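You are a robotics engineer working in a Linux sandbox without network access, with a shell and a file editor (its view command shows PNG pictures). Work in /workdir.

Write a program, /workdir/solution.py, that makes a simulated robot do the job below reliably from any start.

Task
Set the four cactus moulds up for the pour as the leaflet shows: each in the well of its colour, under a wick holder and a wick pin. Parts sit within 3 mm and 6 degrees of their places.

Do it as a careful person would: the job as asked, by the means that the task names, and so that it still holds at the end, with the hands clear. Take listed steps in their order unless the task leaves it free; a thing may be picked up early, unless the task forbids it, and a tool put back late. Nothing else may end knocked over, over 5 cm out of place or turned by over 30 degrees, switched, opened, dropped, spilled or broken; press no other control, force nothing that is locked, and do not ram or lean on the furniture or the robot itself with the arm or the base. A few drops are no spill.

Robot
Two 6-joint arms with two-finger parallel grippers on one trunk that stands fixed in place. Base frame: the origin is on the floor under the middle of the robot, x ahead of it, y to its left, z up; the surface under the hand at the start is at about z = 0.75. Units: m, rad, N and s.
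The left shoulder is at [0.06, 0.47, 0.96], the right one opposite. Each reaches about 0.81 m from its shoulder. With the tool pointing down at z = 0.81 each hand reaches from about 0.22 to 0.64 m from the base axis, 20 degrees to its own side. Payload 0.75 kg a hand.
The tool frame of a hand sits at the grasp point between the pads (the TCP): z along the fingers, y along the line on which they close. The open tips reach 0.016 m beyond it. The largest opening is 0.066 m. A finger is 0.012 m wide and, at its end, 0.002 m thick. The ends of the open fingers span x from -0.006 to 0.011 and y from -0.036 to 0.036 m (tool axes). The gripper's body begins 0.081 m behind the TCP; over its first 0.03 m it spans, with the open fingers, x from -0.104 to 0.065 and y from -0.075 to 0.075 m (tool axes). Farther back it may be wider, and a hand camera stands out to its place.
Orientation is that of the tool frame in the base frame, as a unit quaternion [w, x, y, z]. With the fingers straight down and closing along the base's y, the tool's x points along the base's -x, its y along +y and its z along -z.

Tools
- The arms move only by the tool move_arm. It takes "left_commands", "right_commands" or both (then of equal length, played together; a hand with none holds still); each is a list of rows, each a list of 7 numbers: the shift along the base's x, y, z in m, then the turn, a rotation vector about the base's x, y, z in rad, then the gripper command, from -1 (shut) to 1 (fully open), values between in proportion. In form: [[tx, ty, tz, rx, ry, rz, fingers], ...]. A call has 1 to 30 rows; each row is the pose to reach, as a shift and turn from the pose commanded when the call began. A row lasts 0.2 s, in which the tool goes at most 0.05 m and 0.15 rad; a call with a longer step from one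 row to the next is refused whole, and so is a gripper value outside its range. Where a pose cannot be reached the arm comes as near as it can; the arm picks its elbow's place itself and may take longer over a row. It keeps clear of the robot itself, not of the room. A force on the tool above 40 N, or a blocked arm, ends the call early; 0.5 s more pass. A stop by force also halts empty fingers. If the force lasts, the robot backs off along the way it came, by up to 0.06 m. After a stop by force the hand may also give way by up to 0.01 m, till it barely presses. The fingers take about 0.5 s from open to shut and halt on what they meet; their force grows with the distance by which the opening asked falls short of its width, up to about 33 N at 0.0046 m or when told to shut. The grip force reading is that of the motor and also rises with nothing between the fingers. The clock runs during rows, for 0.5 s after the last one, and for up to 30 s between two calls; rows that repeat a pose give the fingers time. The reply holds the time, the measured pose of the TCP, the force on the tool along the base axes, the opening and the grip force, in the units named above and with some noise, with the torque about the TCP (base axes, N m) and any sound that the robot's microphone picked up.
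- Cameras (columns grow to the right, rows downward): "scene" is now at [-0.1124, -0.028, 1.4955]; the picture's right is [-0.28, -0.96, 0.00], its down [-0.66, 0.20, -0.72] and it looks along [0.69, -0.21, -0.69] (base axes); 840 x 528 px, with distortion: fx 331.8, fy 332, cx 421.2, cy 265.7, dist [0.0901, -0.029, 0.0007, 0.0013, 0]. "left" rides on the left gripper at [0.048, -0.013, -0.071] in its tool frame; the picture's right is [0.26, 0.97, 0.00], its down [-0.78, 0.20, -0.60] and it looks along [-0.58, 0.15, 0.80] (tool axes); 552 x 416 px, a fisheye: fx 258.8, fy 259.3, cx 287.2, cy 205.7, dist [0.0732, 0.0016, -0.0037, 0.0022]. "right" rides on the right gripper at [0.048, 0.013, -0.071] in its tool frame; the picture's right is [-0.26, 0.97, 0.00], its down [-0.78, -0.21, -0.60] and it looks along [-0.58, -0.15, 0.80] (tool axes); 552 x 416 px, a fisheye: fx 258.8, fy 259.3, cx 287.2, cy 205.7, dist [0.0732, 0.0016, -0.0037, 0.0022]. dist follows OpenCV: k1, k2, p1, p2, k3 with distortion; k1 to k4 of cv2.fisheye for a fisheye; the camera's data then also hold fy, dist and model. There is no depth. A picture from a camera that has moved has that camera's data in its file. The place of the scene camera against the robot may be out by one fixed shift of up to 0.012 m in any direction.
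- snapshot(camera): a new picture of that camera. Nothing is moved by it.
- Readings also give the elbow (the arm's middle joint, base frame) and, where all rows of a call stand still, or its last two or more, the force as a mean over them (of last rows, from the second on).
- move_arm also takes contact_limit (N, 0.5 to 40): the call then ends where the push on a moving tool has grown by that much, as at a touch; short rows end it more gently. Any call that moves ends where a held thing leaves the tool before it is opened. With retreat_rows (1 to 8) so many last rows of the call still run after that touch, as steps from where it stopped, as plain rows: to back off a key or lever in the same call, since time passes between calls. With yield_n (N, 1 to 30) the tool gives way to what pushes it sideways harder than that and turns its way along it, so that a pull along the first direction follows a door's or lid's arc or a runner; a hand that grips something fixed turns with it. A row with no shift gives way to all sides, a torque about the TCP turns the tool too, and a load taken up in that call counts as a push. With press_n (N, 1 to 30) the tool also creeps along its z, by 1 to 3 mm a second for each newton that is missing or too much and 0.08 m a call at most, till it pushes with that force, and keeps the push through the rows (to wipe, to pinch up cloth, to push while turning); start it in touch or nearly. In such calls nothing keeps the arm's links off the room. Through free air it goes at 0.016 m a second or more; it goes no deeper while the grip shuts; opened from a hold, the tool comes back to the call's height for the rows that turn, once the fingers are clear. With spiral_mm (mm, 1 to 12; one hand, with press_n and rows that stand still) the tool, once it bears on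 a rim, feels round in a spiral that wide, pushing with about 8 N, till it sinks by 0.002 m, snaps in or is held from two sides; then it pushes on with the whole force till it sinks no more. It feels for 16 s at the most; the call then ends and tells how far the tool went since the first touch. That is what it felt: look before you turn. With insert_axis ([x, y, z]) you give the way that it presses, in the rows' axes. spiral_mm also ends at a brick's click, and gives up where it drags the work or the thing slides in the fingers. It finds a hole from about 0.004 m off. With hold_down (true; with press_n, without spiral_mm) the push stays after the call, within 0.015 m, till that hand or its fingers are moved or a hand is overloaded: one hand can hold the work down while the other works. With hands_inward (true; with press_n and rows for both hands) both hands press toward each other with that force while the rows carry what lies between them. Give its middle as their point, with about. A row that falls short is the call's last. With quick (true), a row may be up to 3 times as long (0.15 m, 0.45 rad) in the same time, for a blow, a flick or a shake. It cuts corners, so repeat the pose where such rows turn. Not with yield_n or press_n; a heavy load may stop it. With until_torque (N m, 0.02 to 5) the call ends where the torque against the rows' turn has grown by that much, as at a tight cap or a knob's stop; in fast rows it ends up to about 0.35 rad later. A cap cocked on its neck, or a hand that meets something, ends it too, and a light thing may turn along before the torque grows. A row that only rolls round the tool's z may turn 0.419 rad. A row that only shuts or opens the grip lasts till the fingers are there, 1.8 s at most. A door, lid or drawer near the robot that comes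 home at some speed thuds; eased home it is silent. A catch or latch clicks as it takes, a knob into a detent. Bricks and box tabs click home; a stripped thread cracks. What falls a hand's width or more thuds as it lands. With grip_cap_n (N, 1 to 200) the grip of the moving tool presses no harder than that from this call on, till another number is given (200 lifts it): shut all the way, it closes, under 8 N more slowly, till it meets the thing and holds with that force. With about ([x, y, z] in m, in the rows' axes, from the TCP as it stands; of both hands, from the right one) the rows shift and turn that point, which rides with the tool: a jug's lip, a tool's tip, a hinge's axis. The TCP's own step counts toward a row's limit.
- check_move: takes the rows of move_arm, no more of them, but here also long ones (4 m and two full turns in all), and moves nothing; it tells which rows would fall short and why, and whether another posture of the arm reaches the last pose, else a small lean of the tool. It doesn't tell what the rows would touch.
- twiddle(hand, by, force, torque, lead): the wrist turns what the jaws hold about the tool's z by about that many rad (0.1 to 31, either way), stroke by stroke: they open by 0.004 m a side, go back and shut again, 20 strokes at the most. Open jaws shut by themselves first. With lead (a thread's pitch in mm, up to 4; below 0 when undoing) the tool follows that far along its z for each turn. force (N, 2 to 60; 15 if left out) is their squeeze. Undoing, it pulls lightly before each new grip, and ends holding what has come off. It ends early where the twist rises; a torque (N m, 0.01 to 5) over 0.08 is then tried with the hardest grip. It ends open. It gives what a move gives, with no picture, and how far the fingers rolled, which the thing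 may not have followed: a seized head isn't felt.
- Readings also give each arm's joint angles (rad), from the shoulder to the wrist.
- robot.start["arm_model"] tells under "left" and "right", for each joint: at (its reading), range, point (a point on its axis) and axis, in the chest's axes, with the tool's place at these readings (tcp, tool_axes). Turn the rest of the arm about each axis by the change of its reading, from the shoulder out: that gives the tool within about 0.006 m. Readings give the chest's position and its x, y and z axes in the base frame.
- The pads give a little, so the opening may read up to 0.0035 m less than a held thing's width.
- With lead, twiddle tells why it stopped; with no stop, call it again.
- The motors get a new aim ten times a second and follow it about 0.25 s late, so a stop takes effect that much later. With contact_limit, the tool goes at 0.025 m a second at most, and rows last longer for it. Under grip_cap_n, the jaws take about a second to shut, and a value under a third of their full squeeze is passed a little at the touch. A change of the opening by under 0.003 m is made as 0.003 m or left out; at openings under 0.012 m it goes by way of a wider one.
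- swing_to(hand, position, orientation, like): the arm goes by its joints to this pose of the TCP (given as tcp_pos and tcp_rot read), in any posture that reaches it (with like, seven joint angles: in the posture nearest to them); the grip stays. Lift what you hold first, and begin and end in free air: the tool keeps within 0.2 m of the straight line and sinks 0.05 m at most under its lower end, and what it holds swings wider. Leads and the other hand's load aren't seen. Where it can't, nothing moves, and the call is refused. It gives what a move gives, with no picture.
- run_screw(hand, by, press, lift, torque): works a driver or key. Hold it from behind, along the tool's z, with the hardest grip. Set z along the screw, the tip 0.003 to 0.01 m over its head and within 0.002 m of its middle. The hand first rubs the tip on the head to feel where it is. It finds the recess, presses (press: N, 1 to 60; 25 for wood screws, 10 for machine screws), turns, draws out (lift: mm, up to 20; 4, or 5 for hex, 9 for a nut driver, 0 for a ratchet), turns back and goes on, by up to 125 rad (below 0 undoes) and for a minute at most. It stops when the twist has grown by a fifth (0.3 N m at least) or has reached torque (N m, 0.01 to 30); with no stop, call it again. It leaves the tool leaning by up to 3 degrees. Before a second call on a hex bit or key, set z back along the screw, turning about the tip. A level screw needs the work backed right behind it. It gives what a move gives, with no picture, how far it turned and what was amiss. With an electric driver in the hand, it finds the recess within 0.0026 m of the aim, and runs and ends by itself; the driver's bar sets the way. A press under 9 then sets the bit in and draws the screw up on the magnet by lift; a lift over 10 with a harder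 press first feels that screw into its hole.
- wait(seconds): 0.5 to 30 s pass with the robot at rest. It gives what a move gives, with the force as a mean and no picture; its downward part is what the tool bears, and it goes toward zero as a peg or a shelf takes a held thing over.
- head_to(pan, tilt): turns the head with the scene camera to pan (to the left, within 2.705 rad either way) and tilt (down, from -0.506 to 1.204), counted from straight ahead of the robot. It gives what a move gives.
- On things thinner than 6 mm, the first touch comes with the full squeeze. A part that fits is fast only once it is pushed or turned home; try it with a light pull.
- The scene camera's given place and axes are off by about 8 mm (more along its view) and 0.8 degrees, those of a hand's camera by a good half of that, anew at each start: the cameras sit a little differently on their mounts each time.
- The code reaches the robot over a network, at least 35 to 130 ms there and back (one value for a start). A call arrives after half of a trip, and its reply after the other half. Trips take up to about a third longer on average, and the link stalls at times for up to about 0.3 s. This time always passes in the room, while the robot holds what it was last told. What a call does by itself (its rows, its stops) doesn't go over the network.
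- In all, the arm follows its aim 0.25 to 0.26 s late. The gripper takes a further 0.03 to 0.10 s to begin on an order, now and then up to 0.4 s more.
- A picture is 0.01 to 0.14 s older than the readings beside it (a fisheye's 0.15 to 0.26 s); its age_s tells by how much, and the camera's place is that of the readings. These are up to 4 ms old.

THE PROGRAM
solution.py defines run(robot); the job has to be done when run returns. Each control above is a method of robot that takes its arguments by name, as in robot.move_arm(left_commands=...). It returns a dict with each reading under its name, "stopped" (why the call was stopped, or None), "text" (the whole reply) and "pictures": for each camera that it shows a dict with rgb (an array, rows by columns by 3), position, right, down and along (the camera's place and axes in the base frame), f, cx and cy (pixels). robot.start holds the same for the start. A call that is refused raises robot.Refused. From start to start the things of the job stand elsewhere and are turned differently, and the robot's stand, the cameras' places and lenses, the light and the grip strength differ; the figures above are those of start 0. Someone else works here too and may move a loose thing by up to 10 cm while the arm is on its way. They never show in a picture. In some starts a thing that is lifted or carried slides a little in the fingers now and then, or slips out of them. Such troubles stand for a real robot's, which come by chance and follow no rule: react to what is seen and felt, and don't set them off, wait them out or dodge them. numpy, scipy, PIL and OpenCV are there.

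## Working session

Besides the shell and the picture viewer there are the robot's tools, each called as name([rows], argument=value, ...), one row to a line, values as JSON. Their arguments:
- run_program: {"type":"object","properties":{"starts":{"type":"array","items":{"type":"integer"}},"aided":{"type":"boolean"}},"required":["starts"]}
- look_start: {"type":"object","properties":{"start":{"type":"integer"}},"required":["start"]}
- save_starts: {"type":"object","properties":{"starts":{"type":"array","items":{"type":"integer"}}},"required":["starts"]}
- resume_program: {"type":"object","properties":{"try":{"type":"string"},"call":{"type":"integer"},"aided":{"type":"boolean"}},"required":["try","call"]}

Start 0 reads:
t: 0.0
left_tcp_pos: [0.3272, 0.2978, 1.0986]
left_tcp_rot: [-0.005, 0.0, 1.0, 0.003]
left_force: [0.5, 0.8, 0.2]
left_moment: [0.03, 0.01, 0.02]
left_gripper_width: 0.066
left_gripper_force: 0.0
left_joint angles: [0.572, -0.124, 0.0, 1.585, 0.002, 1.695, 0.571]
left_elbow: [0.0789, 0.458, 1.2649]
right_tcp_pos: [0.2882, -0.019, 1.0521]
right_tcp_rot: [-0.004, -0.002, 1.0, -0.008]
right_force: [-0.6, -0.3, -0.5]
right_moment: [0.0, 0.0, -0.01]
right_gripper_width: 0.066
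right_gripper_force: 0.0
right_joint angles: [1.101, 0.604, 0.0, 0.702, 0.0, 1.854, 1.098]
right_elbow: [0.1591, -0.274, 1.173]
chest position: [0.0, -0.0001, 0.9599]
chest axes: [[1.0, -0.0002, 0.0], [0.0002, 1.0, 0.0], [0.0, 0.0, 1.0]]
head pan, tilt: [-0.288, 0.761]
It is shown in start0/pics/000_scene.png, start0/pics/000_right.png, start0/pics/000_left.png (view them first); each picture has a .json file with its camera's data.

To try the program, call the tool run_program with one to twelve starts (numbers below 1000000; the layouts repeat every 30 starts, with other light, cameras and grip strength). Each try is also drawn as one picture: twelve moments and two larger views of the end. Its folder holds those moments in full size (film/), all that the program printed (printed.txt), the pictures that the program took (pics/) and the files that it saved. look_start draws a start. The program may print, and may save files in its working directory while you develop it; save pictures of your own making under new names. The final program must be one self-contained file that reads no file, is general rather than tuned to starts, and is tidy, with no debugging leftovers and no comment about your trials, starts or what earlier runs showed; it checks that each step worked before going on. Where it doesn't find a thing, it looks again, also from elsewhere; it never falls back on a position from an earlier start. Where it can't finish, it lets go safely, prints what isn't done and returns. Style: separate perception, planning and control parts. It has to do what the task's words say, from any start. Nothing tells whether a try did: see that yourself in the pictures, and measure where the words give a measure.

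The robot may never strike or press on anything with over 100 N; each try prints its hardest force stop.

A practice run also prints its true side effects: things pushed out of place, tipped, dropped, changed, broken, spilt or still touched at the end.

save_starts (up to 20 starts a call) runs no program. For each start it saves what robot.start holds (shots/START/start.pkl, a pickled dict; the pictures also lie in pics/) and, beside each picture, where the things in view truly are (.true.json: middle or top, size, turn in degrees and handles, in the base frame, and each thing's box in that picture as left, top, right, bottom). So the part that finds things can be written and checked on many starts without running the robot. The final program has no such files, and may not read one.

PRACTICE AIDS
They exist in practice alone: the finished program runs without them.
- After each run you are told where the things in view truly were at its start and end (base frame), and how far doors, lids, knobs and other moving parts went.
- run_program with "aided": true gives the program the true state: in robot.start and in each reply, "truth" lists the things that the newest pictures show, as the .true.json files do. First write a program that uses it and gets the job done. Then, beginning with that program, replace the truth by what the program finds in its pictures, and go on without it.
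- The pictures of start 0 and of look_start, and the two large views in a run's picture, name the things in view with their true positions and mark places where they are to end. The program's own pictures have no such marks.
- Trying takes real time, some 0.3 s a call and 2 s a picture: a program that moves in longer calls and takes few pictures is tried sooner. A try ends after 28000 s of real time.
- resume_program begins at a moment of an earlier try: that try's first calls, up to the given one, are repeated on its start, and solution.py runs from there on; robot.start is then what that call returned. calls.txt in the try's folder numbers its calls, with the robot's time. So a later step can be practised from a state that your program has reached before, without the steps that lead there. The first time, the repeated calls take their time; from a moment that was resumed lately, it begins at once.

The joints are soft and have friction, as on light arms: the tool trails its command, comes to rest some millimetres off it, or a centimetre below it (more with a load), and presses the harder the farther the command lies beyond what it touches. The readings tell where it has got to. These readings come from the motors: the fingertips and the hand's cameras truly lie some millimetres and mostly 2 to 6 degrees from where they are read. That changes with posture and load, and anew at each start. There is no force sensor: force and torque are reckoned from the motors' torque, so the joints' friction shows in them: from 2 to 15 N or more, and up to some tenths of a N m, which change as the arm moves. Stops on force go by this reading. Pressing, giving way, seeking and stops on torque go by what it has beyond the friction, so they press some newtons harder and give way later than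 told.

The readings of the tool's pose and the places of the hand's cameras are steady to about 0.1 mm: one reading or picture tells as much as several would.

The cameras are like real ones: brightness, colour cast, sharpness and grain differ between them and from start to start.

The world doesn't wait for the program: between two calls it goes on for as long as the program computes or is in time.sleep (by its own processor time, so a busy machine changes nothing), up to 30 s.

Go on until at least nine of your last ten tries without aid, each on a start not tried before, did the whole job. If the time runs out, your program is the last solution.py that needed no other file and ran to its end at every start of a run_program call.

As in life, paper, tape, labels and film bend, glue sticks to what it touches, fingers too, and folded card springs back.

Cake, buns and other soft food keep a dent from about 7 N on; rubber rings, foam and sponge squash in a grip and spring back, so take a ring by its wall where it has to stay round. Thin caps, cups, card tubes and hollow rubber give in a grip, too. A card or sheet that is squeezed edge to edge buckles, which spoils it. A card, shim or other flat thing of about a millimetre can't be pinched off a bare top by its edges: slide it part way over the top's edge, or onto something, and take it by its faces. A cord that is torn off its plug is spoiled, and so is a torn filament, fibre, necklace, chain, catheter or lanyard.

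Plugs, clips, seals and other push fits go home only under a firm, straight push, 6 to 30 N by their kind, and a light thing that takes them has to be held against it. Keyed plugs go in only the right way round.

```bash
cd /workdir; ls -laR . | head -50; for f in start0/pics/*.json; do echo $f; cat $f; echo; done; nproc; free -g; python3 -V; pip list 2>/dev/null
```

```text
.:
total 16
drwxr-xr-x  4 agent agent 4096 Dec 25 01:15 .
drwxr-xr-x 22 root  root  4096 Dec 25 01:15 ..
drwxr-xr-x  2 agent agent 4096 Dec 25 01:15 pics
drwxr-xr-x  3 agent agent 4096 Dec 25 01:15 start0

./pics:
total 8
drwxr-xr-x 2 agent agent 4096 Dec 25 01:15 .
drwxr-xr-x 4 agent agent 4096 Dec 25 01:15 ..

./start0:
total 12
drwxr-xr-x 3 agent agent 4096 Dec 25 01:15 .
drwxr-xr-x 4 agent agent 4096 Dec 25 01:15 ..
drwxr-xr-x 2 agent agent 4096 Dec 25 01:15 pics

./start0/pics:
total 1240
drwxr-xr-x 2 agent agent   4096 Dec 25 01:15 .
drwxr-xr-x 3 agent agent   4096 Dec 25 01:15 ..
-rw-r--r-- 1 agent agent    274 Jan  1  1970 000_left.json
-rw-r--r-- 1 agent agent 311786 Jan  1  1970 000_left.png
-rw-r--r-- 1 agent agent    275 Jan  1  1970 000_right.json
-rw-r--r-- 1 agent agent 360860 Jan  1  1970 000_right.png
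-rw-r--r-- 1 agent agent    275 Jan  1  1970 000_scene.json
-rw-r--r-- 1 agent agent 566705 Jan  1  1970 000_scene.png
start0/pics/000_left.json
{"position": [0.2795, 0.2854, 1.1697], "right": [-0.2556, 0.9668, 0.0084], "down": [0.7823, 0.2017, 0.5895], "along": [0.5681, 0.1572, -0.8078], "f": 258.8, "cx": 287.2, "cy": 205.7, "fy": 259.3, "dist": [0.0732, 0.0016, -0.0037, 0.0022], "model": "fisheye", "age_s": 0.214}
start0/pics/000_right.json
{"position": [0.241, -0.0053, 1.1224], "right": [0.2529, 0.9674, -0.0178], "down": [0.7812, -0.1934, 0.5936], "along": [0.5707, -0.164, -0.8046], "f": 258.8, "cx": 287.2, "cy": 205.7, "fy": 259.3, "dist": [0.0732, 0.0016, -0.0037, 0.0022], "model": "fisheye", "age_s": 0.249}
start0/pics/000_scene.json
{"position": [-0.1124, -0.028, 1.4955], "right": [-0.2841, -0.9588, 0.0], "down": [-0.6614, 0.196, -0.724], "along": [0.6941, -0.2057, -0.6898], "f": 331.8, "cx": 421.2, "cy": 265.7, "fy": 332.0, "dist": [0.0901, -0.029, 0.0007, 0.0013, 0], "model": "radial", "age_s": 0.037}
2
               total        used        free      shared  buff/cache   available
Mem:               3           0           3           0           0           3
Swap:              0           0           0
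Python 3.13.15
```

View /workdir/start0/pics/000_scene.png

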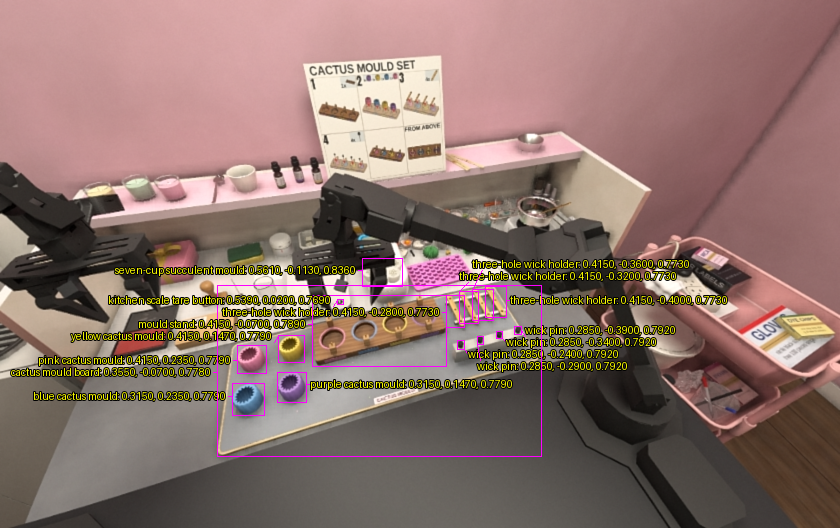

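View /workdir/start0/pics/000_right.png

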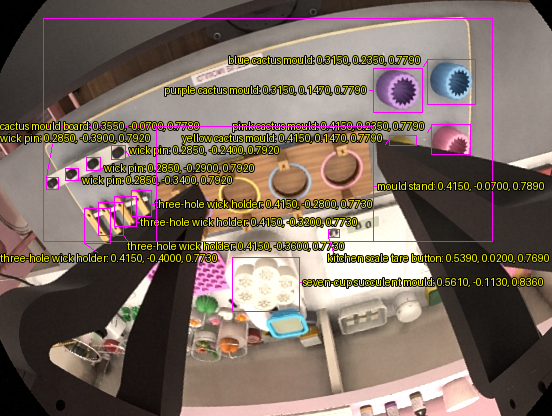

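View /workdir/start0/pics/000_left.png

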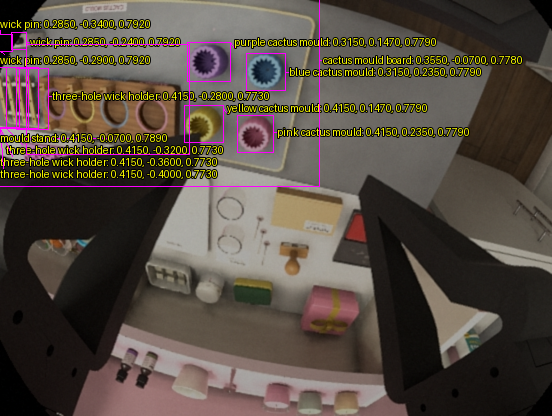

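save_starts(starts=[0,1,2,3,4,5,6,7,8,9,10,11,12,13,14,15,16,17,18,19])

```text
shots/0: start.pkl, pics/000_scene.true.json, pics/000_right.true.json, pics/000_left.true.json
shots/1: start.pkl, pics/000_scene.true.json, pics/000_right.true.json, pics/000_left.true.json
shots/2: start.pkl, pics/000_scene.true.json, pics/000_right.true.json, pics/000_left.true.json
shots/3: start.pkl, pics/000_scene.true.json, pics/000_right.true.json, pics/000_left.true.json
shots/4: start.pkl, pics/000_scene.true.json, pics/000_right.true.json, pics/000_left.true.json
shots/5: start.pkl, pics/000_scene.true.json, pics/000_right.true.json, pics/000_left.true.json
shots/6: start.pkl, pics/000_scene.true.json, pics/000_right.true.json, pics/000_left.true.json
shots/7: start.pkl, pics/000_scene.true.json, pics/000_right.true.json, pics/000_left.true.json
shots/8: start.pkl, pics/000_scene.true.json, pics/000_right.true.json, pics/000_left.true.json
shots/9: start.pkl, pics/000_scene.true.json, pics/000_right.true.json, pics/000_left.true.json
shots/10: start.pkl, pics/000_scene.true.json, pics/000_right.true.json, pics/000_left.true.json
shots/11: start.pkl, pics/000_scene.true.json, pics/000_right.true.json, pics/000_left.true.json
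shots/12: start.pkl, pics/000_scene.true.json, pics/000_right.true.json, pics/000_left.true.json
shots/13: start.pkl, pics/000_scene.true.json, pics/000_right.true.json, pics/000_left.true.json
shots/14: start.pkl, pics/000_scene.true.json, pics/000_right.true.json, pics/000_left.true.json
shots/15: start.pkl, pics/000_scene.true.json, pics/000_right.true.json, pics/000_left.true.json
shots/16: start.pkl, pics/000_scene.true.json, pics/000_right.true.json, pics/000_left.true.json
shots/17: start.pkl, pics/000_scene.true.json, pics/000_right.true.json, pics/000_left.true.json
shots/18: start.pkl, pics/000_scene.true.json, pics/000_right.true.json, pics/000_left.true.json
shots/19: start.pkl, pics/000_scene.true.json, pics/000_right.true.json, pics/000_left.true.json
```

```bash
cd /workdir; python3 -c "
import numpy, scipy, PIL, cv2; print(numpy.__version__, scipy.__version__, PIL.__version__, cv2.__version__)
try:
    import matplotlib; print('mpl')
except Exception as e: print(e)
"; ls; ls shots/0 shots/0/*; cat shots/0/pics/*scene*.true.json
```

```text
2.3.5 1.16.1 12.3.0 4.12.0
No module named 'matplotlib'
pics
shots
start0
shots/0/start.pkl

shots/0:
pics
start.pkl

shots/0/pics:
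000_left.json
000_left.png
000_left.true.json
000_right.json
000_right.png
000_right.true.json
000_scene.json
000_scene.png
000_scene.true.json
{"time_s": 0.0, "things": [{"name": "pink cactus mould", "centre": [0.415, 0.235, 0.779], "size": [0.051, 0.051, 0.04], "yaw": -90.0, "tilt": 0, "foot_top_z": [0.759, 0.799], "box": [237, 345, 266, 373]}, {"name": "three-hole wick holder", "centre": [0.415, -0.28, 0.773], "size": [0.014, 0.112, 0.005], "yaw": -90.0, "tilt": 0, "foot_top_z": [0.771, 0.776], "box": [446, 295, 464, 327]}, {"name": "wick pin", "centre": [0.285, -0.24, 0.792], "size": [0.014, 0.014, 0.06], "yaw": -90.0, "tilt": 0, "foot_top_z": [0.761, 0.822], "box": [457, 340, 464, 349]}, {"name": "blue cactus mould", "centre": [0.315, 0.235, 0.779], "size": [0.051, 0.051, 0.04], "yaw": -90.0, "tilt": 0, "foot_top_z": [0.759, 0.799], "box": [232, 383, 264, 415]}, {"name": "three-hole wick holder", "centre": [0.415, -0.32, 0.773], "size": [0.014, 0.112, 0.005], "yaw": -90.0, "tilt": 0, "foot_top_z": [0.771, 0.776], "box": [459, 291, 478, 323]}, {"name": "wick pin", "centre": [0.285, -0.29, 0.792], "size": [0.014, 0.014, 0.06], "yaw": -90.0, "tilt": 0, "foot_top_z": [0.761, 0.822], "box": [477, 336, 483, 344]}, {"name": "yellow cactus mould", "centre": [0.415, 0.147, 0.779], "size": [0.051, 0.051, 0.04], "yaw": -90.0, "tilt": 0, "foot_top_z": [0.759, 0.799], "box": [278, 335, 304, 362]}, {"name": "three-hole wick holder", "centre": [0.415, -0.36, 0.773], "size": [0.014, 0.112, 0.005], "yaw": -90.0, "tilt": 0, "foot_top_z": [0.771, 0.776], "box": [472, 289, 493, 320]}, {"name": "wick pin", "centre": [0.285, -0.34, 0.792], "size": [0.014, 0.014, 0.06], "yaw": -90.0, "tilt": 0, "foot_top_z": [0.761, 0.822], "box": [496, 331, 502, 338]}, {"name": "purple cactus mould", "centre":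 [0.315, 0.147, 0.779], "size": [0.051, 0.051, 0.04], "yaw": -90.0, "tilt": 0, "foot_top_z": [0.759, 0.799], "box": [277, 372, 306, 402]}, {"name": "three-hole wick holder", "centre": [0.415, -0.4, 0.773], "size": [0.014, 0.112, 0.005], "yaw": -90.0, "tilt": 0, "foot_top_z": [0.771, 0.776], "box": [485, 286, 506, 317]}, {"name": "wick pin", "centre": [0.285, -0.39, 0.792], "size": [0.014, 0.014, 0.06], "yaw": -90.0, "tilt": 0, "foot_top_z": [0.761, 0.822], "box": [514, 326, 521, 334]}, {"name": "cactus mould board", "centre": [0.355, -0.07, 0.778], "size": [0.72, 0.26, 0.056], "yaw": -90.0, "tilt": 0, "foot_top_z": [0.75, 0.806], "box": [217, 285, 541, 456]}, {"name": "mould stand", "centre": [0.415, -0.07, 0.789], "size": [0.33, 0.108, 0.06], "yaw": -90.0, "tilt": 0, "foot_top_z": [0.759, 0.819], "box": [312, 295, 446, 366]}, {"name": "seven-cup succulent mould", "centre": [0.561, -0.113, 0.836], "size": [0.116, 0.106, 0.024], "yaw": -80.0, "tilt": 0, "foot_top_z": [0.824, 0.848], "box": [362, 258, 402, 286]}, {"name": "kitchen scale tare button", "centre": [0.539, 0.02, 0.769], "handles": [[0.539, 0.02, 0.771]], "moves": "slides", "axis": [0.0, 0.0, -1.0], "now": -0.0, "shut_open": [0.0, 0.002], "box": [337, 299, 343, 304]}]}
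```

save_starts(starts=[20,21,22,23,24,25,26,27,28,29])

```text
shots/20: start.pkl, pics/000_scene.true.json, pics/000_right.true.json, pics/000_left.true.json
shots/21: start.pkl, pics/000_scene.true.json, pics/000_right.true.json, pics/000_left.true.json
shots/22: start.pkl, pics/000_scene.true.json, pics/000_right.true.json, pics/000_left.true.json
shots/23: start.pkl, pics/000_scene.true.json, pics/000_right.true.json, pics/000_left.true.json
shots/24: start.pkl, pics/000_scene.true.json, pics/000_right.true.json, pics/000_left.true.json
shots/25: start.pkl, pics/000_scene.true.json, pics/000_right.true.json, pics/000_left.true.json
shots/26: start.pkl, pics/000_scene.true.json, pics/000_right.true.json, pics/000_left.true.json
shots/27: start.pkl, pics/000_scene.true.json, pics/000_right.true.json, pics/000_left.true.json
shots/28: start.pkl, pics/000_scene.true.json, pics/000_right.true.json, pics/000_left.true.json
shots/29: start.pkl, pics/000_scene.true.json, pics/000_right.true.json, pics/000_left.true.json
```

```bash
cd /workdir; mkdir -p v; python3 -c "
import pickle, cv2, numpy as np
s=pickle.load(open('shots/0/start.pkl','rb'))
for k,v in s.items():
    if k=='pictures':
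        for c,p in v.items(): print(c,{a:(b if a!='rgb' else b.shape) for a,b in p.items()})
    else: print(k,v)
im=cv2.imread('shots/0/pics/000_scene.png')
cv2.imwrite('v/leaf.png',cv2.resize(im[45:190,295:460],None,fx=7,fy=7,interpolation=cv2.INTER_CUBIC))
cv2.imwrite('v/board.png',cv2.resize(im[270:470,205:555],None,fx=4,fy=4,interpolation=cv2.INTER_CUBIC))
"
```

```text
stopped None
text t: 0.0
left_tcp_pos: [0.3272, 0.2978, 1.0986]
left_tcp_rot: [-0.005, 0.0, 1.0, 0.003]
left_force: [0.5, 0.8, 0.2]
left_moment: [0.03, 0.01, 0.02]
left_gripper_width: 0.066
left_gripper_force: 0.0
left_joint angles: [0.572, -0.124, 0.0, 1.585, 0.002, 1.695, 0.571]
left_elbow: [0.0789, 0.458, 1.2649]
right_tcp_pos: [0.2882, -0.019, 1.0521]
right_tcp_rot: [-0.004, -0.002, 1.0, -0.008]
right_force: [-0.6, -0.3, -0.5]
right_moment: [0.0, 0.0, -0.01]
right_gripper_width: 0.066
right_gripper_force: 0.0
right_joint angles: [1.101, 0.604, 0.0, 0.702, 0.0, 1.854, 1.098]
right_elbow: [0.1591, -0.274, 1.173]
chest position: [0.0, -0.0001, 0.9599]
chest axes: [[1.0, -0.0002, 0.0], [0.0002, 1.0, 0.0], [0.0, 0.0, 1.0]]
head pan, tilt: [-0.288, 0.761]
t 0.0
left_tcp_pos [0.3272, 0.2978, 1.0986]
left_tcp_rot [-0.005, 0.0, 1.0, 0.003]
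left_force [0.5, 0.8, 0.2]
left_moment [0.03, 0.01, 0.02]
left_gripper_width 0.066
left_gripper_force 0.0
left_joint angles [0.572, -0.124, 0.0, 1.585, 0.002, 1.695, 0.571]
left_elbow [0.0789, 0.458, 1.2649]
right_tcp_pos [0.2882, -0.019, 1.0521]
right_tcp_rot [-0.004, -0.002, 1.0, -0.008]
right_force [-0.6, -0.3, -0.5]
right_moment [0.0, 0.0, -0.01]
right_gripper_width 0.066
right_gripper_force 0.0
right_joint angles [1.101, 0.604, 0.0, 0.702, 0.0, 1.854, 1.098]
right_elbow [0.1591, -0.274, 1.173]
chest position [0.0, -0.0001, 0.9599]
chest axes [[1.0, -0.0002, 0.0], [0.0002, 1.0, 0.0], [0.0, 0.0, 1.0]]
head pan, tilt [-0.288, 0.761]
scene {'position': array([-0.1124, -0.028 ,  1.4955]), 'right': array([-0.2841, -0.9588,  0.    ]), 'down': array([-0.6614,  0.196 , -0.724 ]), 'along': array([ 0.6941, -0.2057, -0.6898]), 'f': 331.8, 'cx': 421.2, 'cy': 265.7, 'fy': 332.0, 'dist': array([ 0.0901, -0.029 ,  0.0007,  0.0013,  0.    ]), 'model': 'radial', 'age_s': 0.037, 'rgb': (528, 840, 3)}
right {'position': array([ 0.241 , -0.0053,  1.1224]), 'right': array([ 0.2529,  0.9674, -0.0178]), 'down': array([ 0.7812, -0.1934,  0.5936]), 'along': array([ 0.5707, -0.164 , -0.8046]), 'f': 258.8, 'cx': 287.2, 'cy': 205.7, 'fy': 259.3, 'dist': array([ 0.0732,  0.0016, -0.0037,  0.0022]), 'model': 'fisheye', 'age_s': 0.249, 'rgb': (416, 552, 3)}
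left {'position': array([0.2795, 0.2854, 1.1697]), 'right': array([-0.2556,  0.9668,  0.0084]), 'down': array([0.7823, 0.2017, 0.5895]), 'along': array([ 0.5681,  0.1572, -0.8078]), 'f': 258.8, 'cx': 287.2, 'cy': 205.7, 'fy': 259.3, 'dist': array([ 0.0732,  0.0016, -0.0037,  0.0022]), 'model': 'fisheye', 'age_s': 0.214, 'rgb': (416, 552, 3)}
arm_model {'left': {'at': [0.5716, -0.12374, 0.0, 1.58389, 0.00105, 1.69437, 0.57037], 'range': [[-3.05433, 3.05433], [-1.81514, 1.22173], [0.0, 0.0], [0.03491, 3.10669], [-3.05433, 3.05433], [-1.8326, 2.19911], [-3.05433, 3.05433]], 'point': [[0.06, 0.47, -0.0481], [0.06, 0.47, 0.0], [0.06, 0.47, 0.0], [0.0785, 0.4581, 0.3051], [0.2457, 0.3505, 0.3271], [0.3293, 0.2968, 0.3382], [0.3281, 0.2974, 0.2335]], 'axis': [[0.0, 0.0, -1.0], [0.541, 0.841, 0.0], [0.0, 0.0, 0.0], [0.541, 0.841, 0.0], [-0.8359, 0.5377, -0.1104], [0.5411, 0.8409, -0.001], [0.0114, -0.0061, 0.9999]], 'slides': [False, False, False, False, False, False, False], 'tcp': [0.3271, 0.298, 0.1385], 'tool_axes': [[-0.9999, 0.0005, 0.0106], [0.0006, 1.0, 0.0061], [-0.0106, 0.0061, -0.9999]]}, 'right': {'at': [1.102, 0.60406, 0.0, 0.70127, 0.00035, 1.85424, 1.09834], 'range': [[-3.05433, 3.05433], [-1.81514, 1.22173], [0.0, 0.0], [0.03491, 3.10669], [-3.05433, 3.05433], [-1.8326, 2.19911], [-3.05433, 3.05433]], 'point': [[0.06, -0.47, -0.048], [0.06, -0.47, 0.0], [0.06, -0.47, 0.0], [0.1591, -0.2742, 0.2131], [0.2463, -0.1021, 0.2655], [0.2899, -0.016, 0.2918], [0.289, -0.0176, 0.1871]], 'axis': [[0.0, 0.0, 1.0], [-0.8921, 0.4518, 0.0], [0.0, 0.0, 0.0], [-0.8921, 0.4518, 0.0], [0.4359, 0.8609, 0.2623], [-0.8922, 0.4517, 0.0004], [-0.0085, -0.0159, -0.9998]], 'slides': [False, False, False, False, False, False, False], 'tcp': [0.2883, -0.0192, 0.0921], 'tool_axes': [[-1.0,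 -0.003, 0.0077], [-0.0032, 0.9999, -0.0159], [-0.0077, -0.0159, -0.9998]]}}
```

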